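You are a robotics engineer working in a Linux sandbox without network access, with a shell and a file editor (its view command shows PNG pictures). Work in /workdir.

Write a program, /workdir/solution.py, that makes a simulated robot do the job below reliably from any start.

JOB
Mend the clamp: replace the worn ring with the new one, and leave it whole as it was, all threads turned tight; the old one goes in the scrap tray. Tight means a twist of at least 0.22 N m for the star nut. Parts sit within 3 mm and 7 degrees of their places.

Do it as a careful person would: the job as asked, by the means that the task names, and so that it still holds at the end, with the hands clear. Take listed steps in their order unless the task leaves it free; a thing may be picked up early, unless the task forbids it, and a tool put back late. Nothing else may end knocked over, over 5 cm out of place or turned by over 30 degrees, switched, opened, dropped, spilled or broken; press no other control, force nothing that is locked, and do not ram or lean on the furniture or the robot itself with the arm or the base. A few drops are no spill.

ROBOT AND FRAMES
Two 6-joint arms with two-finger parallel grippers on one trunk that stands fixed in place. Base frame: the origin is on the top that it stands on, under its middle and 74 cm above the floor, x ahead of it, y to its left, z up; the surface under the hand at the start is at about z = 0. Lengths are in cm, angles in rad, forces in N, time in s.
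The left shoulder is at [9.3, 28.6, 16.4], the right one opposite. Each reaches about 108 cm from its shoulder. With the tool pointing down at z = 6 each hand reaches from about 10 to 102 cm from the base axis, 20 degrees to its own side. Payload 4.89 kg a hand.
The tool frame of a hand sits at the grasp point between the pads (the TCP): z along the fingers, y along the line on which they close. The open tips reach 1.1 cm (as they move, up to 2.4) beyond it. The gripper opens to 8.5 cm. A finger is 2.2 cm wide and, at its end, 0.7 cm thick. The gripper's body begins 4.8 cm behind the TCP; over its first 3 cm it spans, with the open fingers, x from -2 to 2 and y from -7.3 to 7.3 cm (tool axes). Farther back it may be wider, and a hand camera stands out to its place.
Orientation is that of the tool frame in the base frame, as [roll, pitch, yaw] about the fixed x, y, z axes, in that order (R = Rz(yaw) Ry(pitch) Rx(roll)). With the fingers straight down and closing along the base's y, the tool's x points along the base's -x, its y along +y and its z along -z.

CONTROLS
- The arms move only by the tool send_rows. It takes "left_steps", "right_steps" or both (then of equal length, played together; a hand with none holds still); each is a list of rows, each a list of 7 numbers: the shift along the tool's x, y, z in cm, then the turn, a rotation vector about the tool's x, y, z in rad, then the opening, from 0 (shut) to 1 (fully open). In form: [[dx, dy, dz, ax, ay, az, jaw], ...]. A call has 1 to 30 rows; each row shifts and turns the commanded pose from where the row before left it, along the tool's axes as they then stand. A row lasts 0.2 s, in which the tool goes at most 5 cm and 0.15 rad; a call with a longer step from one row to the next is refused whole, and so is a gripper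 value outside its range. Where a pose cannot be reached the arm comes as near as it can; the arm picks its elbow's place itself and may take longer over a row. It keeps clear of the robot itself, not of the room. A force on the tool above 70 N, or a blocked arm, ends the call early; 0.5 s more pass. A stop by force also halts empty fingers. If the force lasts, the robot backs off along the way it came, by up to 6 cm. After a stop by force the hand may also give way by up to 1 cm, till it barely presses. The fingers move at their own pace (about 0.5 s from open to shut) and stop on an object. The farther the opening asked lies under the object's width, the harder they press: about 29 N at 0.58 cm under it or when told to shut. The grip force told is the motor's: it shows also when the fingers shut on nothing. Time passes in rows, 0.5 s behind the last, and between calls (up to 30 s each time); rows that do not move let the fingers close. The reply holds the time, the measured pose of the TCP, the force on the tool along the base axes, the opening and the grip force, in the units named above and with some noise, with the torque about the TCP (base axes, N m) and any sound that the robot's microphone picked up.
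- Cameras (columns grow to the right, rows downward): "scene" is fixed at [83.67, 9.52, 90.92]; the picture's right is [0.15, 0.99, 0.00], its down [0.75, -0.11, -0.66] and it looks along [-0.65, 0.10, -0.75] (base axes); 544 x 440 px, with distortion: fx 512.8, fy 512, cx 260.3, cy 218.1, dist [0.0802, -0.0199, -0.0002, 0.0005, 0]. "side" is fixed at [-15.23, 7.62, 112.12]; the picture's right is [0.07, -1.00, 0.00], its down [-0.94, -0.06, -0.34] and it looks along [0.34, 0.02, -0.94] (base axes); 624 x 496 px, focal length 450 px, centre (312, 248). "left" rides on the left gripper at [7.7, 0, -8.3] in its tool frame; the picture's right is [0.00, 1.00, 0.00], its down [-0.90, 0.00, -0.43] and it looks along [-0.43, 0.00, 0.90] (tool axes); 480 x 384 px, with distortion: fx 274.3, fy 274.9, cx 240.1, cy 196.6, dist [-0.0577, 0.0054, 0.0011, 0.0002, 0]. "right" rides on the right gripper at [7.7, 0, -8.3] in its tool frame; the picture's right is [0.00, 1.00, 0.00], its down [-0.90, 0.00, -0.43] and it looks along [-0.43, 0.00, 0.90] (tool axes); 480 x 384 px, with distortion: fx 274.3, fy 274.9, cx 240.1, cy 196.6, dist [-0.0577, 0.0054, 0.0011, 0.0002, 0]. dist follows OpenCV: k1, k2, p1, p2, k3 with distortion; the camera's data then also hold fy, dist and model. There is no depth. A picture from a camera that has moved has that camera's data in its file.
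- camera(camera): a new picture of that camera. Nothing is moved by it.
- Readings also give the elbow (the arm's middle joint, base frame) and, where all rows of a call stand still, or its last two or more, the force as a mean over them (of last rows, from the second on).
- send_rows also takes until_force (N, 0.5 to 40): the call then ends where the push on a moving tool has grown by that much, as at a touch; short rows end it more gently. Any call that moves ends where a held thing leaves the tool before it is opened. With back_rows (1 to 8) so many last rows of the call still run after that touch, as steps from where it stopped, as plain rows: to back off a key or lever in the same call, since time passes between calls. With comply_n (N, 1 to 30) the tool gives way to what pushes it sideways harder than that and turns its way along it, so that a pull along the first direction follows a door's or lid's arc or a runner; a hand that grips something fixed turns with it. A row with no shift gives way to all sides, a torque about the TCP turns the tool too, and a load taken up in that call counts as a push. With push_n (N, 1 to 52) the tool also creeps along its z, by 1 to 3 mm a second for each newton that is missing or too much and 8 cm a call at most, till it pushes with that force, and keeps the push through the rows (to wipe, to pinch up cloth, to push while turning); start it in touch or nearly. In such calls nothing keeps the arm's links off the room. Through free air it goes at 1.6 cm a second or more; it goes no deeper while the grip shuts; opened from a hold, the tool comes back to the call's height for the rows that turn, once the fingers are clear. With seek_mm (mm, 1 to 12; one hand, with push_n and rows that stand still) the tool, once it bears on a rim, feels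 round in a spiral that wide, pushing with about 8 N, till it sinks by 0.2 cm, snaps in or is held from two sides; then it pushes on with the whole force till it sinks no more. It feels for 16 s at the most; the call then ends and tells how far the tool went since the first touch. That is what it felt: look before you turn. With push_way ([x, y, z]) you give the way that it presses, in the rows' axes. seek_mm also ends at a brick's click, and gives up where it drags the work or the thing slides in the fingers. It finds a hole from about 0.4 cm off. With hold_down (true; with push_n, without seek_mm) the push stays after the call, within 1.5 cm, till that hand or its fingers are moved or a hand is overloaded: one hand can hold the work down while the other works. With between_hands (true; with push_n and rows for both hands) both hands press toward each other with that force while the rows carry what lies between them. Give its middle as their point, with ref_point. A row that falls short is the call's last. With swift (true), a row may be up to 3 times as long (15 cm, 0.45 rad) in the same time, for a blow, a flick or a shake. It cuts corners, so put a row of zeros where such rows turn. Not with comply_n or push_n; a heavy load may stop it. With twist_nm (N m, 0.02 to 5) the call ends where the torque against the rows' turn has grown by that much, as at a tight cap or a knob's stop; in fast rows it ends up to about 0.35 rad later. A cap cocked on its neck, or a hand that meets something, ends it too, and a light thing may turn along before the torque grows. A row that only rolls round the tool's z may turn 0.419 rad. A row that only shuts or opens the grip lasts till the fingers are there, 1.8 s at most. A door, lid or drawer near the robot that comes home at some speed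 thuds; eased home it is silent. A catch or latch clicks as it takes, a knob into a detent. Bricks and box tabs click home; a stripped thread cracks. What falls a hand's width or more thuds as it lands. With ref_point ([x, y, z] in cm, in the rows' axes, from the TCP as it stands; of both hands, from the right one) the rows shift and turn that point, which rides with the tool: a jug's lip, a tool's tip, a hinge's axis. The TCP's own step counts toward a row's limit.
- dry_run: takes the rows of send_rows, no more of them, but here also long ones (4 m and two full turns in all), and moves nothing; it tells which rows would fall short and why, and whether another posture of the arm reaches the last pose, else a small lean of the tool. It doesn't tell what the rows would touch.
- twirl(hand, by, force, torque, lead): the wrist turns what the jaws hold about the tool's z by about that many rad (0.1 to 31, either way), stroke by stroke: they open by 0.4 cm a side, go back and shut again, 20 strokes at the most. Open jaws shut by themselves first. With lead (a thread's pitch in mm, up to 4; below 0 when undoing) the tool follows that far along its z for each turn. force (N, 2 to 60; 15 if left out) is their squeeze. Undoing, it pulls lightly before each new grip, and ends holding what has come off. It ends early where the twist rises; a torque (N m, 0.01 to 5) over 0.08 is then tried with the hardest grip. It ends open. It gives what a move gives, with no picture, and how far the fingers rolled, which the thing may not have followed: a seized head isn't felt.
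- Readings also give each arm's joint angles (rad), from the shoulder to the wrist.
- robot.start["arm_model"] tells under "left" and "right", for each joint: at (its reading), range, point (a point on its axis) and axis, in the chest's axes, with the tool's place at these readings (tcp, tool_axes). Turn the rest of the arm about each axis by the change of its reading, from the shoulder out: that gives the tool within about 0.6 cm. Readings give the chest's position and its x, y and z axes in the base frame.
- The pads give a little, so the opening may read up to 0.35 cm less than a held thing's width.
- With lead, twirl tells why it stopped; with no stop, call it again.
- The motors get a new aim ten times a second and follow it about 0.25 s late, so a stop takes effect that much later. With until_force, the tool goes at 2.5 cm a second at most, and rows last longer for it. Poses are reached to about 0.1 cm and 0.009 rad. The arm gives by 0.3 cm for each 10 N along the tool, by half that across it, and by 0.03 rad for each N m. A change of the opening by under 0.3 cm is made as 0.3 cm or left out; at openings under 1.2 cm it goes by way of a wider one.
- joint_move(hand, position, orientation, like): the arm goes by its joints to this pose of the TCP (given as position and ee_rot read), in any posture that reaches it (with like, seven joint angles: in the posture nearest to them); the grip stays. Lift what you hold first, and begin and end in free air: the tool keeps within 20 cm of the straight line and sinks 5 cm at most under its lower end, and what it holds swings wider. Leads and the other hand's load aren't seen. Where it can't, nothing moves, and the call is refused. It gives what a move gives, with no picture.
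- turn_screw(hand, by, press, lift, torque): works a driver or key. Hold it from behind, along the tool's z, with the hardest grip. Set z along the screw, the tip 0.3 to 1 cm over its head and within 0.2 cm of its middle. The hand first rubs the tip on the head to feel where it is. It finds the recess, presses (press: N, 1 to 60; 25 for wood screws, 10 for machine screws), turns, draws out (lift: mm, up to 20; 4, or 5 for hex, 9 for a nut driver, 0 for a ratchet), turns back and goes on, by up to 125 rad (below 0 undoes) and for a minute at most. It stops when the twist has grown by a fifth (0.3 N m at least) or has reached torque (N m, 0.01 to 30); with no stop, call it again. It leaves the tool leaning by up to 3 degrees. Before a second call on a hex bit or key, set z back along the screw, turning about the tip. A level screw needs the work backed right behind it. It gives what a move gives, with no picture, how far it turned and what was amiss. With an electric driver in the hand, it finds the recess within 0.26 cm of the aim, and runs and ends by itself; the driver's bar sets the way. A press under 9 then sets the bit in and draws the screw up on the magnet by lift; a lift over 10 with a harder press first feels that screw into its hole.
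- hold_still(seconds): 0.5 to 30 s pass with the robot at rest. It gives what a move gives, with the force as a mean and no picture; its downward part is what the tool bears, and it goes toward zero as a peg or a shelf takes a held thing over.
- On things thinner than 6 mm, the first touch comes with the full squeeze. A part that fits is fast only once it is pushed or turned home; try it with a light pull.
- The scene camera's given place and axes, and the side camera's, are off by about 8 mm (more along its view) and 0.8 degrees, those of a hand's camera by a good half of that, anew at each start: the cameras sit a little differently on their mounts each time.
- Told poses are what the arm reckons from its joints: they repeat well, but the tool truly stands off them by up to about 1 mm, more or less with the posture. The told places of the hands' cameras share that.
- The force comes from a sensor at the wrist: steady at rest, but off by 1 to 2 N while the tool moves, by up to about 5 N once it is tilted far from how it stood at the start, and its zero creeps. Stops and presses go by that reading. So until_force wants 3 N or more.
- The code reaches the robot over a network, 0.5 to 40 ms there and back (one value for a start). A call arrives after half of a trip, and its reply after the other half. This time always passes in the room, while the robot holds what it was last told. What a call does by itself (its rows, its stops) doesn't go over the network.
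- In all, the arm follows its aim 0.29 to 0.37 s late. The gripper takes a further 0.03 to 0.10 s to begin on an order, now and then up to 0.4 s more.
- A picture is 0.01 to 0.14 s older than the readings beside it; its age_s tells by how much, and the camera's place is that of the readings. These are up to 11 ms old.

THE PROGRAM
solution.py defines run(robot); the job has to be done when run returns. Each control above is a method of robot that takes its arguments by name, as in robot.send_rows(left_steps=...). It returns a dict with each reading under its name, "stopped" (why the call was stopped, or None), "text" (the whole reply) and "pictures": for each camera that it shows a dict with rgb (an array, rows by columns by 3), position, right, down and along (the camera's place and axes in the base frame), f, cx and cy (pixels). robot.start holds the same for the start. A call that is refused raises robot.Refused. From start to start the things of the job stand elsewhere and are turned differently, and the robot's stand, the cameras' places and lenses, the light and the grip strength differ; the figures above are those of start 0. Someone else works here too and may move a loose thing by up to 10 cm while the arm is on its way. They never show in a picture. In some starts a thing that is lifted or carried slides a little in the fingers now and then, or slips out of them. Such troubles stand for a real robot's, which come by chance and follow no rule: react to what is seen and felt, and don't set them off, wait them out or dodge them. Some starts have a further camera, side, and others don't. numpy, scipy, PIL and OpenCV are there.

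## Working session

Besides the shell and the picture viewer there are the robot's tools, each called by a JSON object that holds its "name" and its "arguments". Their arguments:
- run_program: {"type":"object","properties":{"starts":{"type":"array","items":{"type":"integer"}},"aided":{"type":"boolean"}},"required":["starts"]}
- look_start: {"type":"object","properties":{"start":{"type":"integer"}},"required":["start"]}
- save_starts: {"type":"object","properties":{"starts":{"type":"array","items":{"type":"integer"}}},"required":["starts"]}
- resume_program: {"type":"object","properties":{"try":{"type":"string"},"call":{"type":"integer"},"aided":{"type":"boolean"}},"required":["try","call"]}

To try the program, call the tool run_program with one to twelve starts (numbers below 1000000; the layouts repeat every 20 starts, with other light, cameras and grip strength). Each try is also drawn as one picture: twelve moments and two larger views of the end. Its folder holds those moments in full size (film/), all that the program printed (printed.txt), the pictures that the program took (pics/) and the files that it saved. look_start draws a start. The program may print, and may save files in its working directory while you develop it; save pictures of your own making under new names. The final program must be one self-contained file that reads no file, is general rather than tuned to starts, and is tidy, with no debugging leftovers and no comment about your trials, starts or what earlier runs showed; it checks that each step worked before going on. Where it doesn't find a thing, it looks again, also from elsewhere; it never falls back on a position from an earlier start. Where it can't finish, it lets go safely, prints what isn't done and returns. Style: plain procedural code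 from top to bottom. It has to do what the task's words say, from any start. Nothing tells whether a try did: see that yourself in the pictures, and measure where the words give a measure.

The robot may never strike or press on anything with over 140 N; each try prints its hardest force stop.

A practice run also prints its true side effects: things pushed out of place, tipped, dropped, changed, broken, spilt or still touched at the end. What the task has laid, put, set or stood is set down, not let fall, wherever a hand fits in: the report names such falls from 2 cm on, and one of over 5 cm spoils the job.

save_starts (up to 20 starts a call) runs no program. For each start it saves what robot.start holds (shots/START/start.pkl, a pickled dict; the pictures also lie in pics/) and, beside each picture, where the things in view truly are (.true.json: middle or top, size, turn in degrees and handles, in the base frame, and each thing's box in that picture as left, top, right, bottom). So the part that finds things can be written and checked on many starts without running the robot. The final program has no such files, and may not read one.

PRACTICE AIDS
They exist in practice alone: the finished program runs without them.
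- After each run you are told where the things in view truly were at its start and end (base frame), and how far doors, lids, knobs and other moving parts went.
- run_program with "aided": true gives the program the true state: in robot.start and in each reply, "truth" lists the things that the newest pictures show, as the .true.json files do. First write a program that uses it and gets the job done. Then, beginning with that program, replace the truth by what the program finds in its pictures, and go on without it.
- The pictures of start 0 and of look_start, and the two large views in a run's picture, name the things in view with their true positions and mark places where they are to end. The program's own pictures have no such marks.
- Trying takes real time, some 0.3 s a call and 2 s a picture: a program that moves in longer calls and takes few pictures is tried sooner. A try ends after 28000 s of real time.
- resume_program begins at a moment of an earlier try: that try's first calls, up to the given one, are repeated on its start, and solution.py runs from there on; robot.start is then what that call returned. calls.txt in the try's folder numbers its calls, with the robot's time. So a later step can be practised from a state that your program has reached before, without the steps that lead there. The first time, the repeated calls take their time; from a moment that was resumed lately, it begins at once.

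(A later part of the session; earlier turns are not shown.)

```bash
cd /workdir && ls && cat build.sh && cat src/a_vision.py
```

```text
__pycache__
aided.py
aided2.py
ba.py
build.sh
dump.py
ev.py
exp.py
exp_nut.py
he.pkl
he_all.py
kin.py
lg.sh
lib0.py
ls_truth.py
mont.py
pics
runs
shots
slides.py
solution.py
src
start0
t3.py
t4.py
t5.py
t6.py
tv.py
tv2.py
v
vd.py
#!/bin/sh
cd /workdir
if [ "$1" = final ]; then cat src/a_vision.py src/b_motion.py > solution.py; else cat src/a_vision.py src/b_motion.py src/z_debug.py > solution.py; fi
python3 -m py_compile solution.py && wc -l solution.py
import math
from types import SimpleNamespace

import cv2
import numpy as np
from scipy.optimize import least_squares
from scipy.spatial.transform import Rotation


# ---------------------------------------------------------------- the things (cm)
# A thing's frame lies in its top face, on the axis of its hole, with z up.

def circle(radius, lobes=0.0):
    angle = np.linspace(0, 2 * math.pi, 72, endpoint=False)
    return (radius + lobes * np.cos(6 * angle))[:, None] * np.c_[np.cos(angle), np.sin(angle)]


def polygon(half):
    """Close-set points round an outline, given by its corners on the side of +y."""
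    corners = np.array(half + [(x, -y) for x, y in reversed(half)], float)
    points = []
    for a, b in zip(corners, np.roll(corners, -1, 0)):
        count = max(2, round(np.linalg.norm(b - a) / 0.2))
        points += [a + (b - a) * (i + 0.5) / count for i in range(count)]
    return np.array(points)


def thing(name, outline, hole, height, colour, turns, **more):
    return SimpleNamespace(name=name, outline=outline, hole=hole, height=height,
                           colour=colour, turns=np.radians(turns), pose=None, **more)


# seat: the height of its top on the clamp. grip: where the TCP holds it, ahead of and over its frame.
# width, opening: of the jaws on it and round it. step: the turn between two like grips.
NUT = thing('star nut', circle(1.765, 0.185), None, 2.4, 'green', range(0, 60, 6), wall=1.4,
            seat=14.6, grip=(0, 0.5), width=3.7, opening=5.8, step=math.pi / 3)
ARM = thing('clamp arm', polygon([(8.65, 0.91), (3.2, 1.31), (-0.95, 1.31), (-1.5, 0.76)]),
            polygon([(0.72, 0.72), (-0.72, 0.72)]), 1.8, 'grey', range(0, 360, 3), wall=1.8,
            seat=12.2, grip=(2.5, 0.75), width=2.6, opening=5.0, step=2 * math.pi)
GUARD = thing('chip guard', circle(2.6), circle(1.13), 1.9, 'grey', [0], wall=1.9,
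              seat=8.9, grip=(0, 0.5), width=5.2, opening=7.3, step=math.pi / 8)
WORN = thing('worn ring', circle(1.77), circle(1.055), 1.4, 'brown', [0], wall=1.32,
             seat=8.4, grip=(0, 1.35), width=3.6, opening=6.0, step=math.pi / 8)
NEW = thing('new ring', circle(1.77), circle(1.055), 1.4, 'blue', [0], wall=1.32,
            seat=8.4, grip=(0, 1.35), width=3.6, opening=6.0, step=math.pi / 8)
TRAY = thing('scrap tray', polygon([(6.5, 4.3), (5.8, 5), (-5.8, 5), (-6.5, 4.3)]), None,
             3.0, 'red', range(0, 180, 3), wall=3.0, grip=(0, 0.15), opening=4.7, step=math.pi / 2)
PLATE = thing('clamp', polygon([(11.3, 5.8), (-6.3, 5.8)]), None, 1.2, 'grey', range(0, 360, 2), wall=1.2)
SCREWS = np.array([(x, y, 1.48) for x in (-5.32, 10.3) for y in (-4.8, 4.8)]
                  + [(x, y, 3.37) for x in (-2.83, 2.83) for y in (-2.42, 2.42)])

STUD_TOP = 13.0

BENCH_MIDDLE, BENCH_HALF, MAP_CELL = (22, 2), (30, 44), 0.25
TRAVEL, OVERVIEW = 18.0, 36.0           # heights of the TCP: over the clamp, over everything

S = SimpleNamespace(eye=np.zeros(6), tint=None, room=None, held=None, heard='', taken=[])


# ---------------------------------------------------------------- seeing

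def turn(yaw):
    return Rotation.from_euler('z', yaw).as_matrix()


def camera_pose(picture):
    axes = np.array([picture['right'], picture['down'], picture['along']], float).T
    return np.array(picture['position'], float), Rotation.from_matrix(axes).as_matrix()


def make_view(picture, tcp, width):
    """A picture with its place; its colours are logarithms, balanced so that the bench is grey."""
    axes = camera_pose(picture)[1]
    tool = axes @ S.mount_axes.T
    image = np.log(cv2.GaussianBlur(picture['rgb'].astype(np.float32), (0, 0), 0.7) + 12)
    view = SimpleNamespace(picture=picture, image=image, origin=tcp + tool @ S.mount_place,
                           axes=axes, tool=tool, tcp=tcp, width=width)
    if S.tint is None:
        bench, seen = from_above(view, level_grid(BENCH_MIDDLE, (16, 36), 0, 0.5))
        S.tint = np.median(bench[seen] - bench[seen].mean(-1, keepdims=True), axis=0)
    view.image = image - S.tint
    return view


def project(view, points, eye=None):
    """Pixels of points of the base frame; eye is the error of the camera's mount."""
    eye = S.eye if eye is None else eye
    local = ((points - view.origin) @ view.axes - eye[:3]) @ Rotation.from_rotvec(eye[3:]).as_matrix()
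    depth = np.maximum(local[..., 2], 0.1)
    x, y = np.clip(local[..., 0] / depth, -2, 2), np.clip(local[..., 1] / depth, -2, 2)
    lens = view.picture
    k1, k2, p1, p2, k3 = lens.get('dist', np.zeros(5))
    r = x * x + y * y
    gain = 1 + r * (k1 + r * (k2 + r * k3))
    return np.stack([lens['cx'] + lens['f'] * (x * gain + 2 * p1 * x * y + p2 * (r + 2 * x * x)),
                     lens['cy'] + lens.get('fy', lens['f']) * (y * gain + p1 * (r + 2 * y * y) + 2 * p2 * x * y)], -1)


def in_sight(view, points, pixels):
    """Which points lie in the picture and not behind the fingers."""
    rows, columns = view.image.shape[:2]
    seen = ((pixels > 3) & (pixels < [columns - 4, rows - 4])).all(-1)
    lens = S.mount_place + S.mount_axes @ S.eye[:3]
    ray = (points - view.tcp) @ view.tool - lens
    for side in (-1.2, 0, 1.2):
        share = (side - lens[0]) / np.minimum(ray[..., 0], -1e-3)
        seen &= ~((share < 1) & (lens[2] + share * ray[..., 2] < 2.5)
                  & (np.abs(lens[1] + share * ray[..., 1]) > view.width / 2 - 0.1))
    return seen


def sample(view, pixels):
    pixels = pixels.astype(np.float32)
    return cv2.remap(view.image, pixels[..., 0], pixels[..., 1], cv2.INTER_LINEAR, borderMode=cv2.BORDER_REPLICATE)


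def level_grid(centre, half, z, cell):
    x, y = (c + np.arange(-round(h / cell), round(h / cell) + 1) * cell for c, h in zip(centre, np.broadcast_to(half, 2)))
    return np.stack([*np.meshgrid(x, y), np.full((len(y), len(x)), float(z))], -1)


def from_above(view, grid):
    pixels = project(view, grid)
    return sample(view, pixels), in_sight(view, grid, pixels)


def coloured(image, colour):
    r, g, b = np.moveaxis(image, -1, 0)
    masks = {'green': (g - r > 0.15) & (g - b > -0.05),
             'blue': (b - r > 0.4) & (b - g > 0.2),
             'red': (r - g > 0.42) & (g - b < 0.15),
             'brown': (r - g > 0.06) & (r - g < 0.42) & (r - b > 0.07) & (g - b < 0.3)}
    return masks[colour] if colour in masks else ~np.any(list(masks.values()), 0)


def edge_field(image):
    """The edges' direction as a doubled angle; its length nears 1 for a clear edge."""
    gx, gy = (cv2.Sobel(image, cv2.CV_32F, *order) / 8 for order in ((1, 0), (0, 1)))
    xx, yy, xy = (gx * gx).mean(-1), (gy * gy).mean(-1), (gx * gy).mean(-1)
    return np.stack([xx - yy, 2 * xy]) / (xx + yy + 0.03 ** 2)


def normals(loop):
    along = np.roll(loop, -1, 0) - np.roll(loop, 1, 0)
    return np.c_[along[:, 1], -along[:, 0]] / np.linalg.norm(along, axis=1)[:, None]


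def search(part, views, centre, half, z=None, cell=0.15, turns=None):
    """Best match of a part's level top face at height z, or lying on the bench: (score, [x, y, z, 0, 0, yaw])."""
    lying = z is None
    z = part.height if lying else z
    loops = [part.outline] + ([] if part.hole is None else [part.hole])
    pad = math.ceil(np.linalg.norm(part.outline, axis=1).max() / cell) + 1
    grid = level_grid(centre[:2], np.add(half, pad * cell), z, cell)
    fields, count = 0, 0
    for view in views:
        image, seen = from_above(view, grid)
        fields = fields + np.r_[edge_field(image), coloured(image, part.colour)[None]] * seen
        count = count + seen
    fields = (fields / np.maximum(count, 1)).astype(np.float32)
    trust = np.where(room(grid[pad:-pad, pad:-pad]) > 0, 1, 0.7) if lying and S.room is not None else 1
    best = (-1.0, None)
    for yaw in part.turns if turns is None else turns:
        kernels = np.zeros((3, 2 * pad + 1, 2 * pad + 1), np.float32)
        for fill, loop in zip((1, 0), loops):
            cells = np.rint(loop @ turn(yaw)[:2, :2].T / cell).astype(np.int32) + pad
            angle = 2 * (yaw + np.arctan2(*normals(loop).T[::-1]))
            weight = (0.65 if fill else 0.35) if len(loops) > 1 else 1
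            np.add.at(kernels[0], (cells[:, 1], cells[:, 0]), weight * np.cos(angle) / len(loop))
            np.add.at(kernels[1], (cells[:, 1], cells[:, 0]), weight * np.sin(angle) / len(loop))
            cv2.fillPoly(kernels[2], [cells], fill)
        kernels[2] /= kernels[2].sum()
        along, across, tint = (cv2.matchTemplate(f, k, cv2.TM_CCORR) for f, k in zip(fields, kernels))
        score = (along + across) * np.minimum(tint / 0.7, 1) * trust
        row, column = np.unravel_index(score.argmax(), score.shape)
        if score[row, column] > best[0]:
            best = (float(score[row, column]), np.r_[grid[row + pad, column + pad], 0, 0, yaw])
    return best


def placed(pose, points):
    return points @ Rotation.from_euler('xyz', pose[3:]).as_matrix().T + pose[:3]


def refine(part, views, pose, slack, reach=(5, 3, 2)):
    """Fit a part's edges to the pictures. slack is how far each figure of the pose may be off.

    Gives the share of the edges that were found and the pose."""
    loops = [part.outline] + ([] if part.hole is None else [part.hole])
    top = np.c_[np.vstack(loops), np.zeros(sum(map(len, loops)))]
    outward = np.c_[np.vstack([normals(loop) for loop in loops]), np.zeros(len(top))]
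    first, slack = pose, np.maximum(slack, 1e-4)
    for far in reach:
        matches, total = [], 0
        offsets = np.arange(-far - 0.5, far + 0.6, 0.5)
        for view in views:
            lens = (view.origin - pose[:3]) @ Rotation.from_euler('xyz', pose[3:]).as_matrix()
            facing = ((lens - top) * outward).sum(1) > 0.25 * np.linalg.norm(lens)
            facing[len(part.outline):] = False
            points = np.r_[top, top[facing] - [0, 0, part.wall]]
            along = np.cross([0, 0, 1], np.r_[outward, outward[facing]])
            pixels = project(view, placed(pose, points))
            way = project(view, placed(pose, points + 0.05 * along)) - pixels
            way = way[:, ::-1] * [1, -1] / (np.linalg.norm(way, axis=1)[:, None] + 1e-9)
            profile = np.exp(sample(view, pixels[:, None] + offsets[:, None] * way[:, None]))
            slope = np.linalg.norm(profile[:, 2:] - profile[:, :-2], axis=-1) / profile.mean((1, 2))[:, None]
            peak = (np.sqrt(slope) * np.exp(-0.5 * (offsets[1:-1] / far / 1.5) ** 2))[:, 1:-1].argmax(1) + 1
            before, at, after = (slope[np.arange(len(peak)), peak + i] for i in (-1, 0, 1))
            shift = offsets[peak + 1] + np.clip(0.25 * (after - before) / np.maximum(2 * at - before - after, 1e-6), -0.5, 0.5)
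            seen = in_sight(view, placed(pose, points), pixels)
            good = seen & (at > 0.035) & (at >= 0.98 * np.maximum(before, after))
            matches.append((view, points[good], (pixels + shift[:, None] * way)[good], way[good]))
            total += max(seen.sum(), 0.6 * len(seen))

        def misses(guess):
            return np.concatenate([((project(view, placed(guess, points)) - pixels) * way).sum(1)
                                   for view, points, pixels, way in matches])

        def cost(change):
            miss = misses(first + change * slack)
            return np.r_[np.sign(miss) * np.sqrt(np.log1p((2 * miss / far ** 0.5) ** 2)), 2 * change]

        pose = first + least_squares(cost, (pose - first) / slack, diff_step=1e-3, xtol=1e-3, max_nfev=15).x * slack
    return (np.abs(misses(pose)) < 1).sum() / total, pose


def find_screws(view, points, eye, reach):
    """The dark sockets of the screws near where they are expected: (index, pixel) of each."""
    cell, pad = 0.04, 16
    radius = np.linalg.norm(level_grid((0, 0), pad * cell, 0, cell), axis=-1)
    head = (np.exp(-((radius - 0.42) / 0.13) ** 2) - 0.7 * np.exp(-(radius / 0.2) ** 2)).astype(np.float32)
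    found = []
    for index, point in enumerate(points):
        pixels = project(view, level_grid(point[:2], reach + pad * cell, point[2], cell), eye)
        score = cv2.matchTemplate(np.exp(sample(view, pixels)).mean(-1), head, cv2.TM_CCOEFF_NORMED)
        row, column = np.unravel_index(score.argmax(), score.shape)
        if score[row, column] > 0.55:
            found.append((index, pixels[row + pad, column + pad]))
    return found


def calibrate(views, pose):
    """The camera mount's error and the clamp's pose, from its screws seen from several sides."""
    def screws(x):
        return placed(np.r_[x[6:8], 0, 0, 0, x[8]], SCREWS)

    def misses(x):
        return np.array([project(view, screws(x)[index], x[:6]) - pixel for view, index, pixel in sightings])

    x = np.r_[S.eye, pose[:2], pose[5]]
    sightings = []
    for view in views:
        score, seen = search(PLATE, [view], pose, 3, turns=pose[5] + np.radians(range(-4, 5)))
        if score > 0.35:
            pixels = project(view, placed(seen * [1, 1, 0, 1, 1, 1], SCREWS[:4]))
            sightings += [(view, index, pixel) for index, pixel in enumerate(pixels)]
    for reach, scale in ((0.7, 3.0), (0.4, 1.0), (0, 0.5)):
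        if len(sightings) < 10:
            return None
        x = least_squares(lambda x: np.r_[misses(x).ravel(), x[:3] / 1.5, x[3:6] / 0.02], x,
                          loss='cauchy', f_scale=scale).x
        if reach:
            sightings = [(view, *found) for view in views for found in find_screws(view, screws(x), x[:6], reach)]
    if (np.linalg.norm(misses(x), axis=1) < 1).sum() < 12:
        return None
    return x[:6], np.r_[x[6:8], PLATE.height, 0, 0, x[8]]


def find_clamp(views):
    """The clamp's plate, searched under each green patch at the height of the star nut."""
    grid = level_grid(BENCH_MIDDLE, BENCH_HALF, NUT.seat, 0.3)
    green, count = 0, 0
    for view in views:
        image, seen = from_above(view, grid)
        green, count = green + (coloured(image, 'green') & seen), count + seen
    green = cv2.blur((green / np.maximum(count, 1.5)).astype(np.float32), (11, 11))
    best = (0.4, None)
    for _ in range(4):
        row, column = np.unravel_index(green.argmax(), green.shape)
        if green[row, column] > 0.25:
            best = max(best, search(PLATE, views, grid[row, column], 1.8, cell=0.3), key=lambda found: found[0])
            cv2.circle(green, (int(column), int(row)), 10, 0, -1)
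    return best[1]


def map_bench(views):
    """How far each place on the bench is from what no picture shows as bare and is no known thing."""
    grid = level_grid(BENCH_MIDDLE, BENCH_HALF, 0, MAP_CELL)
    free = np.zeros(grid.shape[:2], bool)
    for view in views:
        image, seen = from_above(view, grid)
        light = image.mean(-1)
        plain = seen & (cv2.morphologyEx(light, cv2.MORPH_GRADIENT, np.ones((3, 3))) < 0.13)
        plain &= (np.ptp(image, axis=-1) < 0.075) | ((image + S.tint).max(-1) > math.log(262))
        plain &= light > np.median(light[seen]) - 0.6
        count, patch, sizes, _ = cv2.connectedComponentsWithStats(
            cv2.morphologyEx(plain.astype(np.uint8), cv2.MORPH_OPEN, np.ones((9, 9))))
        free |= (patch > 0) & (sizes[patch, cv2.CC_STAT_AREA] * MAP_CELL ** 2 > 150)
    for known in (PLATE, TRAY, NEW):
        free |= box_distance(grid, *box(known)) < 2
    blocked = cv2.morphologyEx((~free).astype(np.uint8), cv2.MORPH_OPEN, np.ones((7, 7)))
    return cv2.distanceTransform(1 - blocked, cv2.DIST_L2, 5) * MAP_CELL


def room(points):
    cells = np.rint((points[..., :2] - BENCH_MIDDLE + BENCH_HALF) / MAP_CELL).astype(int)
    cells = np.clip(cells, 0, np.array(S.room.shape[::-1]) - 1)
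    return S.room[cells[..., 1], cells[..., 0]]


def box(part):
    return part.pose, np.r_[part.outline.min(0), -99], np.r_[part.outline.max(0), 0]


def box_distance(points, pose, low, high):
    local = (points - pose[:3]) @ turn(pose[5])
    return np.linalg.norm(np.maximum(np.maximum(low - local, local - high), 0), axis=-1)


def clearance(points, but):
    """The least distance of a set of points from all that stands on the bench, one thing apart."""
    boxes = [box(part) for part in (PLATE, TRAY, NUT, ARM, GUARD, WORN, NEW)
             if part is not but and part.pose is not None]
    boxes += S.taken + [(PLATE.pose, (-3.5, -3.5, -99), (8.7, 3.5, NUT.seat - PLATE.height))]
    return np.min([room(points)] + [box_distance(points, *each) for each in boxes], axis=(0, -1))
```

```bash
cd /workdir && wc src/* && head -c 28000 src/b_motion.py
```

```text
  325  2147 16365 src/a_vision.py
  591  2594 21233 src/b_motion.py
   57   390  3193 src/z_debug.py
  973  5131 40791 total


# ---------------------------------------------------------------- moving the left hand
# An aim is [x, y, z, yaw, tilt]: the TCP, the tool's turn about the upright and its lean.

class Trouble(Exception):
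    """A step did not work."""


def pointing(yaw, tilt):
    return turn(yaw) @ np.diag([-1.0, 1.0, -1.0]) @ Rotation.from_euler('y', tilt).as_matrix()


def nearest(angle, to, step=2 * math.pi):
    return angle + step * round((to - angle) / step)


def mid_yaw(place):
    """The tool's yaw that has the wrist in the middle of its range at this place."""
    x, y = place[:2] - S.pivot
    return math.atan2(y, x) + math.asin(min(S.offset / math.hypot(x, y), 1))


def note(reply):
    """Keep the readings of a reply; gives why the call stopped, if it did."""
    S.reply, S.tcp, S.width = reply, np.array(reply['left_position'], float), reply['left_width']
    S.heard += str(reply.get('heard', ''))
    return reply['stopped'] or ''


def resume(share=1.0):
    """Reckon the commanded pose from the measured one: wholly after a stop, else in part, against drift."""
    measured = Rotation.from_euler('xyz', S.reply['left_ee_rot']).as_matrix()
    S.axes = Rotation.from_matrix(S.axes + share * (measured - S.axes)).as_matrix()
    yaw = nearest(math.atan2(-S.axes[0, 1], S.axes[1, 1]), -S.reply['left_joint angles'][0])
    S.aim = np.r_[S.aim[:3] + share * (S.tcp - S.aim[:3]), yaw, round(math.asin(S.axes[2, 0]), 1)]


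def rows_through(aims, step, swing):
    rows, start, axes = [], S.aim, S.axes
    for aim in aims:
        way = aim - start
        count = math.ceil(max(np.linalg.norm(way[:3]) / step, np.abs(way[3:]).sum() / swing, 0.5))
        for point in np.linspace(start, aim, count + 1)[1:]:
            turned = pointing(*point[3:])
            row = np.r_[axes.T @ way[:3] / count, Rotation.from_matrix(axes.T @ turned).as_rotvec(), S.jaw / 8.5]
            rows.append(row.tolist())
            axes = turned
        start = aim
    return rows


def send(aim, step, **stops):
    """Command an aim, whether the hand can get there or not; gives why it stopped, if it did."""
    rows = rows_through([aim], step, 0.12)
    S.aim, S.axes = aim, pointing(*aim[3:])
    for first in range(0, len(rows), 30):
        stopped = note(S.robot.send_rows(left_steps=rows[first:first + 30], **stops))
        if stopped:
            note(S.robot.hold_still(seconds=0.5))
            resume()
            break
    if S.held and S.width < S.held.width - 0.7:
        part, S.held = S.held, None
        raise Trouble(f'the {part.name} slipped out of the fingers')
    return stopped


def go(aim, step=3.0, slack=0.3, **stops):
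    """Move to an aim. With until_force it may end at a touch, and then gives True."""
    for _ in range(3):
        stopped = send(aim, step, **stops)
        if 'as much as was asked' in stopped:
            return True
        if stopped and 'left the tool' not in stopped:
            raise Trouble('the hand met something')
        if not stopped and np.linalg.norm(S.tcp - aim[:3]) < 0.3:
            resume(0.5)
            return False
        resume()
    if np.linalg.norm(S.tcp - aim[:3]) > slack:
        raise Trouble('the hand cannot get to where it has to')
    return False


def at_height(aim, z):
    return np.r_[aim[:2], z, aim[3:]]


def route(aim):
    """Up, across and down to over an aim; the crossing is higher where something tall is near it."""
    start, end = at_height(S.aim, max(S.aim[2], TRAVEL)), at_height(aim, max(aim[2], TRAVEL))
    if S.room is not None:
        gaps = room(np.linspace(start, end, 40))
        if gaps.min() >= min(gaps[0], gaps[-1], 8) - 2:
            return [start, end]
    return [start] + [np.r_[each[:2], max(each[2], OVERVIEW), each[3:]] for each in (start, end)] + [end]


def travel(aim):
    for stage in route(aim):
        if np.abs(stage - S.aim).max() > 0.1:
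            go(stage, slack=2)


def within_reach(aim):
    rows = rows_through(route(aim) + [at_height(aim, aim[2] - 0.5)], 15, 1.0)
    return 'every row is in reach' in S.robot.dry_run(left_steps=rows)['text']


def rise(step=3.0):
    go(at_height(S.aim, max(S.aim[2], TRAVEL)), step, slack=2)


def set_jaws(opening):
    if opening != S.jaw:
        S.jaw = opening
        send(S.aim, 1)


def shut_on(part):
    set_jaws(0)
    part.pose = None
    if abs(S.width - part.width) > 0.35:
        raise Trouble(f'the fingers did not close on the {part.name}')
    S.held = part


def release(opening):
    S.held = None
    set_jaws(opening)
    resume()


def feel_down(z):
    """Lower the hand slowly till it touches; tells whether it did."""
    return go(at_height(S.aim, z), step=0.3, until_force=4)


def push(seek):
    """Push down with 8 N: straight on, or feeling round for the way."""
    rows = [[0, 0, 0, 0, 0, 0, S.jaw / 8.5]]
    note(S.robot.send_rows(left_steps=rows, push_n=8, seek_mm=4) if seek else
         S.robot.send_rows(left_steps=rows * 12, push_n=8))
    note(S.robot.hold_still(seconds=0.5))
    resume()


def clear_right_hand():
    """The right hand is not needed; drawn up and in, its arm is out of the left one's way."""
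    axes = Rotation.from_euler('xyz', S.reply['right_ee_rot']).as_matrix()
    way = axes.T @ (np.array([12, -18, 63]) - S.reply['right_position'])
    count = math.ceil(np.linalg.norm(way) / 3 + 1)
    note(S.robot.send_rows(right_steps=[[*(way / count).tolist(), 0, 0, 0, 1]] * count))


# ---------------------------------------------------------------- looking for things

def look():
    return make_view(S.robot.camera(camera='left')['pictures']['left'], S.tcp, S.width)


def look_round(second_round):
    """Pictures of the whole bench from above; the second round takes them from other places."""
    places = [(30, 27, -1.57), (16, 10, -1.57), (26, -8, -1.57)]
    if second_round:
        places = [(34, 20, 0), (34, -2, 0), (34, -22, 0), (18, -14, -2.6), (20, 14, -2.6), (24, 26, -1.2)]
    views = []
    for x, y, yaw in places:
        travel(np.array([x, y, OVERVIEW, yaw, 0]))
        views.append(look())
    return views


def over_clamp(z=TRAVEL):
    return np.r_[PLATE.pose[:2], z, nearest(PLATE.pose[5], mid_yaw(PLATE.pose)), 0]


def look_round_clamp(z):
    aims = [np.r_[PLATE.pose[:2], z + higher, mid_yaw(PLATE.pose) + yaw, 0]
            for higher, yaw in ((7, -0.8), (0, -2.2), (0, -1.1), (0, 0), (0, 1.1), (0, 2.2))]
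    travel(aims[0])
    views = []
    for aim in aims:
        go(aim)
        views.append(look())
    return views


def survey():
    """Find the clamp, the tray, the new ring and the free bench, and learn how the camera sits."""
    travel(np.array([30, 27, OVERVIEW, -1.57, 0]))
    clear_right_hand()
    views = []
    for second_round in (False, True):
        views += look_round(second_round)
        PLATE.pose = find_clamp(views)
        if PLATE.pose is None:
            continue
        close = look_round_clamp(21 if second_round else 19)
        found = calibrate(close, PLATE.pose)
        if found is None:
            continue
        S.eye, PLATE.pose = found
        views += close
        tray_score, TRAY.pose = search(TRAY, views, BENCH_MIDDLE, BENCH_HALF, cell=0.3)
        ring_score, NEW.pose = search(NEW, views, BENCH_MIDDLE, BENCH_HALF, cell=0.2)
        if min(tray_score, ring_score) > 0.55:
            S.room = map_bench(views)
            for part in (NUT, ARM, GUARD, WORN):
                part.pose = np.r_[PLATE.pose[:2], part.seat, 0, 0, PLATE.pose[5]]
            return
    raise Trouble('the clamp, the tray and the new ring were not all found')


def seen_on_clamp(part):
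    """The part's pose if a picture from above shows it on the clamp's rod, else None."""
    travel(over_clamp())
    view = look()
    turns = PLATE.pose[5] + np.radians(range(-48, 49, 4)) if part is ARM else None
    score, pose = max((search(part, [view], PLATE.pose, 0.3, z=z, cell=0.1, turns=turns)
                       for z in np.arange(part.seat, STUD_TOP + part.height + 0.6, 0.5)), key=lambda found: found[0])
    if score < (0.56 if part is GUARD else 0.33):
        return None
    return refine(part, [view], np.r_[PLATE.pose[:2], pose[2:]], [0.03, 0.03, 0.5, 0.02, 0.02, 0.05])[1]


def seen_lying(part, near):
    """The part's pose if a new picture shows it lying at a place or not far from it, else None."""
    view = look()
    for half, cell in ((2, 0.15), (14, 0.2)):
        score, pose = search(part, [view], near, half, cell=cell)
        if score > 0.52:
            share, pose = refine(part, [view], pose, [0.5, 0.5, 0, 0, 0, 0.1])
            if share > 0.35:
                return pose
    return None


def hunt(part):
    """Search the whole bench for a part that is not where it was."""
    views = []
    for second_round in (False, True):
        views += look_round(second_round)
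        score, pose = search(part, views, BENCH_MIDDLE, BENCH_HALF, cell=0.2)
        if score > 0.5:
            return pose
    raise Trouble(f'the {part.name} is not to be seen')


def locate(part):
    if part.pose is None:
        part.pose = seen_on_clamp(part)
    if part.pose is None:
        part.pose = hunt(part)


def on_clamp(part):
    return part.pose[2] > part.seat - 1


def in_tray(part):
    if part.pose is None:
        return False
    return (np.abs((part.pose - TRAY.pose)[:3] @ turn(TRAY.pose[5]))[:2] < TRAY.outline.max(0) - 1).all()


def held_offset(part):
    """From the TCP to the held part's frame, as the camera sees it: a part may have slid in the fingers."""
    view = look()
    usual = S.tcp + turn(S.aim[3]) @ [-part.grip[0], 0, -part.grip[1]]
    fits = []
    for slid in np.arange(0, 2, 0.35):
        pose = np.r_[usual - [0, 0, slid], 0, 0, S.aim[3]]
        fits.append(refine(part, [view], pose, [0.1, 0.1, 0.3, 0.04, 0.04, 0.2 if part is NUT else 0.02]))
    share, pose = max(fits, key=lambda found: found[0])
    return (pose[:3] if share > 0.4 else usual) - S.tcp


def slid_down(part, offset):
    return -offset[2] - part.grip[1]


# ---------------------------------------------------------------- taking and putting

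def grip_aim(part, pose, yaw, tilt):
    ahead, over = part.grip
    pad = placed(pose, np.array([ahead, 0, over - 1.7 + 0.5 * tilt]))
    return np.r_[pad - 1.7 * pointing(yaw, tilt)[:, 2], yaw, tilt]


def hand_points(aim, opening):
    """Points on the outside of the fingers, the gripper, its camera and the wrist."""
    corners = [(1.1, opening / 2 + 0.8, 2.3), (1.4, opening / 2 + 2.5, -1.5), (2, 7.3, -4.5),
               (4, 4, -9), (5, 5, -15), (5, 5, -22)]
    points = [(i * x, j * y, z) for x, y, z in corners for i in (-1, 1) for j in (-1, 1)]
    points += [(x, y, -6) for x in (6, 10) for y in (-3, 3)]
    return aim[:3] + np.array(points) @ pointing(*aim[3:]).T


def best_aim(part):
    """The aim at a lying thing that leaves most room round the hand and that the arm can reach."""
    middle, options = mid_yaw(part.pose), []
    for tilt, spread in ((0, 2.9), (0.3, 1.1), (0.6, 1.1)):
        for yaw in part.pose[5] + part.step * np.arange(-40, 41):
            if abs(yaw - middle) < spread:
                aim = grip_aim(part, part.pose, yaw, tilt)
                gap = clearance(hand_points(aim, part.opening), part)
                options.append((min(gap, 2) - 3 * tilt - 0.05 * abs(yaw - over_clamp()[3]), aim))
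    for _, aim in sorted(options, key=lambda option: -option[0]):
        if within_reach(aim):
            return aim
    raise Trouble(f'the {part.name} is out of reach')


def approach(part, stages):
    """Lower the hand on a lying thing by stages, with a look at each: it may have been moved.

    A stage is a height over the final aim and how far off the thing may be seen from there."""
    for attempt in range(6):
        if part.pose is None or attempt == 3:
            part.pose = hunt(part)
        aim = best_aim(part)
        travel(aim)
        if not S.held:
            set_jaws(part.opening)
        for over, allowed in stages:
            stage = at_height(aim, min(aim[2] + over, TRAVEL))
            touched = stage[2] < TRAVEL - 0.1 and (go(stage) if over else go(stage, step=1, until_force=5))
            expected, part.pose = part.pose, seen_lying(part, part.pose)
            if touched or part.pose is None or np.linalg.norm((part.pose - expected)[:2]) > allowed:
                break
            aim = grip_aim(part, part.pose, nearest(part.pose[5], aim[3], part.step), aim[4])
        else:
            go(at_height(aim, S.aim[2]), step=1)
            return aim
        rise()
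    raise Trouble(f'the hand did not get to the {part.name}')


def set_down(aim, opening):
    """Lower the held part till it bears, and let go if that is at the height of the aim."""
    go(at_height(aim, aim[2] + 4))
    landed = feel_down(aim[2] - 0.9)
    if landed and S.tcp[2] > aim[2] + 0.9:
        landed = S.tcp[2] - slid_down(S.held, held_offset(S.held)) < aim[2] + 0.7
    if landed:
        release(opening)
    go(at_height(aim, aim[2] + 6))
    return landed


def free_spot(part):
    """The pose near the clamp, and the aim, to set the held part down with room all round."""
    yaw = over_clamp()[3]
    level = np.r_[0, 0, part.height, 0, 0, yaw]
    aim = grip_aim(part, level, yaw, S.aim[4])
    spots = level_grid(PLATE.pose[:2], 26, 0, 1.0).reshape(-1, 1, 3)
    foot = np.c_[part.outline[::4], np.full(len(part.outline[::4]), -part.height)]
    gap = np.minimum.reduce([clearance(spots + hand_points(aim, part.opening), part) - 2,
                             clearance(spots + placed(level, foot), part) - 4,
                             np.linalg.norm(spots[:, 0, :2] - S.pivot, axis=1) - 29])
    cost = np.linalg.norm(spots[:, 0, :2] - PLATE.pose[:2], axis=1) - 10 * np.minimum(gap, 0)
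    for spot in spots[np.argsort(cost)[:40], 0]:
        if within_reach(aim + np.r_[spot, 0, 0]):
            return level + np.r_[spot, 0, 0, 0], aim + np.r_[spot, 0, 0]
    raise Trouble(f'there is no free place for the {part.name}')


def park(part):
    for _ in range(3):
        pose, aim = free_spot(part)
        travel(aim)
        if set_down(aim, part.opening):
            part.pose = seen_lying(part, pose)
            rise()
            return
        S.taken.append((pose, *box(part)[1:]))
    raise Trouble(f'the {part.name} could not be set down')


def pick_up(part):
    """Take a part off the bench, upright. One that only a leaning hand reaches is set down once more."""
    for _ in range(2):
        aim = approach(part, ((16, 2), (5, 0.8), (0, 0.3)))
        shut_on(part)
        rise(step=2)
        if not aim[4]:
            return
        park(part)
    raise Trouble(f'the {part.name} cannot be taken upright')


def twirl(by, **more):
    stopped = note(S.robot.twirl(hand='left', by=by, force=20, lead=math.copysign(1.25, by), **more))
    resume()
    S.jaw = 0 if 'still held' in stopped else S.width
    return stopped


def centre_on_stud():
    go(np.r_[PLATE.pose[:2], S.aim[2:4], 0], step=0.5)


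def unscrew():
    for _ in range(8):
        if 'still held' in twirl(-21):
            S.held, NUT.pose = NUT, None
            return
        centre_on_stud()
    raise Trouble('the star nut does not come off')


def lift_off(part):
    """Take a part off the clamp's rod."""
    above = over_clamp()
    yaw = nearest(part.pose[5], above[3]) if part is ARM else above[3]
    top = part.pose[2] if part.pose[2] > part.seat + 0.4 else part.seat
    aim = grip_aim(part, np.r_[above[:2], top, 0, 0, yaw], yaw, 0)
    travel(aim)
    set_jaws(part.opening)
    if go(aim, step=1, until_force=5):
        raise Trouble(f'the fingers met something over the {part.name}')
    if part is NUT:
        unscrew()
    else:
        shut_on(part)
    go(at_height(S.aim, S.aim[2] + 1.2), step=0.1)
    rise(step=0.7)


def fetch(part):
    locate(part)
    if on_clamp(part):
        lift_off(part)
    else:
        pick_up(part)


def slide_on(part):
    """Lower the held part over the rod till it sits, feeling for the way where it catches."""
    above = over_clamp()
    travel(grip_aim(part, np.r_[above[:2], part.seat, 0, 0, above[3]], above[3], 0))
    offset = held_offset(part)
    if slid_down(part, offset) > 0.65:
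        raise Trouble(f'the {part.name} hangs too low in the fingers')
    go(np.r_[above[:2] - offset[:2], STUD_TOP + part.height - offset[2] + 0.9, above[3:]], step=1)
    home = (STUD_TOP + part.height if part is NUT else part.seat) - offset[2]
    if not feel_down(home - 0.7):
        raise Trouble(f'the {part.name} found nothing to sit on')
    if part is NUT:
        push(seek=True)
    for seek in (False, True) * 3:
        if S.tcp[2] > home + (0.8 if seek else 0.3):
            push(seek)
    if S.tcp[2] > home + 0.8:
        raise Trouble(f'the {part.name} does not go down the rod')


def snap_guard():
    """Press on both sides of the guard's top with the fingertips till it clicks."""
    for depth in (0.9, 1.1, 1.3):
        if 'snap' in S.heard:
            break
        set_jaws(2.8)
        go(over_clamp(GUARD.seat + 4))
        if not feel_down(GUARD.seat + 1.5):
            raise Trouble('the chip guard is not under the fingers')
        send(at_height(S.aim, S.aim[2] - depth), 0.15)
        send(over_clamp(GUARD.seat + 4), 0.5)
    if 'snap' not in S.heard:
        raise Trouble('the chip guard does not click')


def tighten():
    """Turn the nut down till the twist is reached twice running."""
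    S.held, reached = None, 0
    for _ in range(10):
        reached = reached + 1 if 'torque asked for' in twirl(15, torque=0.3) else 0
        if reached == 2:
            return
        centre_on_stud()
    raise Trouble('the star nut does not get tight')


# ---------------------------------------------------------------- the job

def take_off(part):
    locate(part)
    if on_clamp(part):
        lift_off(part)
        park(part)


def scrap(part):
    locate(part)
    if in_tray(part):
        return
    fetch(part)
    aim = approach(TRAY, ((15, 2), (6, 0.6)))
    if not set_down(aim, TRAY.opening):
        raise Trouble(f'the {part.name} did not get to the floor of the tray')
    part.pose = seen_lying(part, aim)
    rise()
    if not in_tray(part):
        raise Trouble(f'the {part.name} is not seen in the tray')


def fit(part):
    fetch(part)
    S.heard = ''
    slide_on(part)
    if part is NUT:
        tighten()
    release(part.opening)
    if part is GUARD:
        go(over_clamp(GUARD.seat + 4), step=1)
        snap_guard()
        set_jaws(part.opening)
    rise(step=1)
    part.pose = seen_on_clamp(part)
    if part.pose is None or part.pose[2] > part.seat + 0.35:
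        raise Trouble(f'the {part.name} is not seen in its seat')


def free_the_hand():
    """After a mishap: put down what is still held, open the fingers and lift them clear."""
    note(S.robot.hold_still(seconds=1))
    resume()
    if S.held:
        rise(step=0.7)
        park(S.held)
    else:
        set_jaws(min(max(S.width + 1.5, 4), 8.5))
        rise(step=1)


def persist(step, *parts):
    """Do a step; after a mishap free the hand, look where the part is now and try again."""
    for tries_left in range(5, -1, -1):
        try:
            if tries_left < 5:
                free_the_hand()
                for part in parts:
                    part.pose = part.pose if part.pose is not None and not on_clamp(part) else None
            return step(*parts)
        except (Trouble, S.robot.Refused) as trouble:
            if not tries_left:
                raise
            print(f'Trying again: {trouble}')


def withdraw():
    """Leave with an empty hand. A part that finds no free place is let go where it first bears."""
    try:
        free_the_hand()
    except (Trouble, S.robot.Refused):
        if S.held and feel_down(2):
            release(S.held.opening)
    send(at_height(S.aim, OVERVIEW), 2)


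def run(robot):
    S.robot, S.jaw, S.aim, S.axes = robot, 8.5, np.zeros(5), np.eye(3)
    note(robot.start)
    resume()
    lens, lens_axes = camera_pose(robot.start['pictures']['left'])
    S.mount_place, S.mount_axes = S.axes.T @ (lens - S.tcp), S.axes.T @ lens_axes
    joints = np.array(robot.start['arm_model']['left']['point'])[:, :2] + robot.start['chest position'][:2]
    S.pivot, S.offset = joints[0], np.linalg.norm(joints[1] - joints[0])

    steps = [('find the things', survey),
             ('unscrew the star nut', take_off, NUT),
             ('take off the clamp arm', take_off, ARM),
             ('take off the chip guard', take_off, GUARD),
             ('put the worn ring in the scrap tray', scrap, WORN),
             ('fit the new ring', fit, NEW),
             ('press the chip guard on', fit, GUARD),
             ('fit the clamp arm', fit, ARM),
             ('screw the star nut tight', fit, NUT)]
    try:
        while steps:
            persist(*steps[0][1:])
            steps.pop(0)
        print('The clamp is mended.')
    except (Trouble, robot.Refused) as trouble:
        print(f'Stopped: {trouble}. Not done: {", ".join(step[0] for step in steps)}.')
    try:
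        withdraw()
    except (Trouble, robot.Refused) as trouble:
        print(f'The hand could not be drawn clear: {trouble}.')
```

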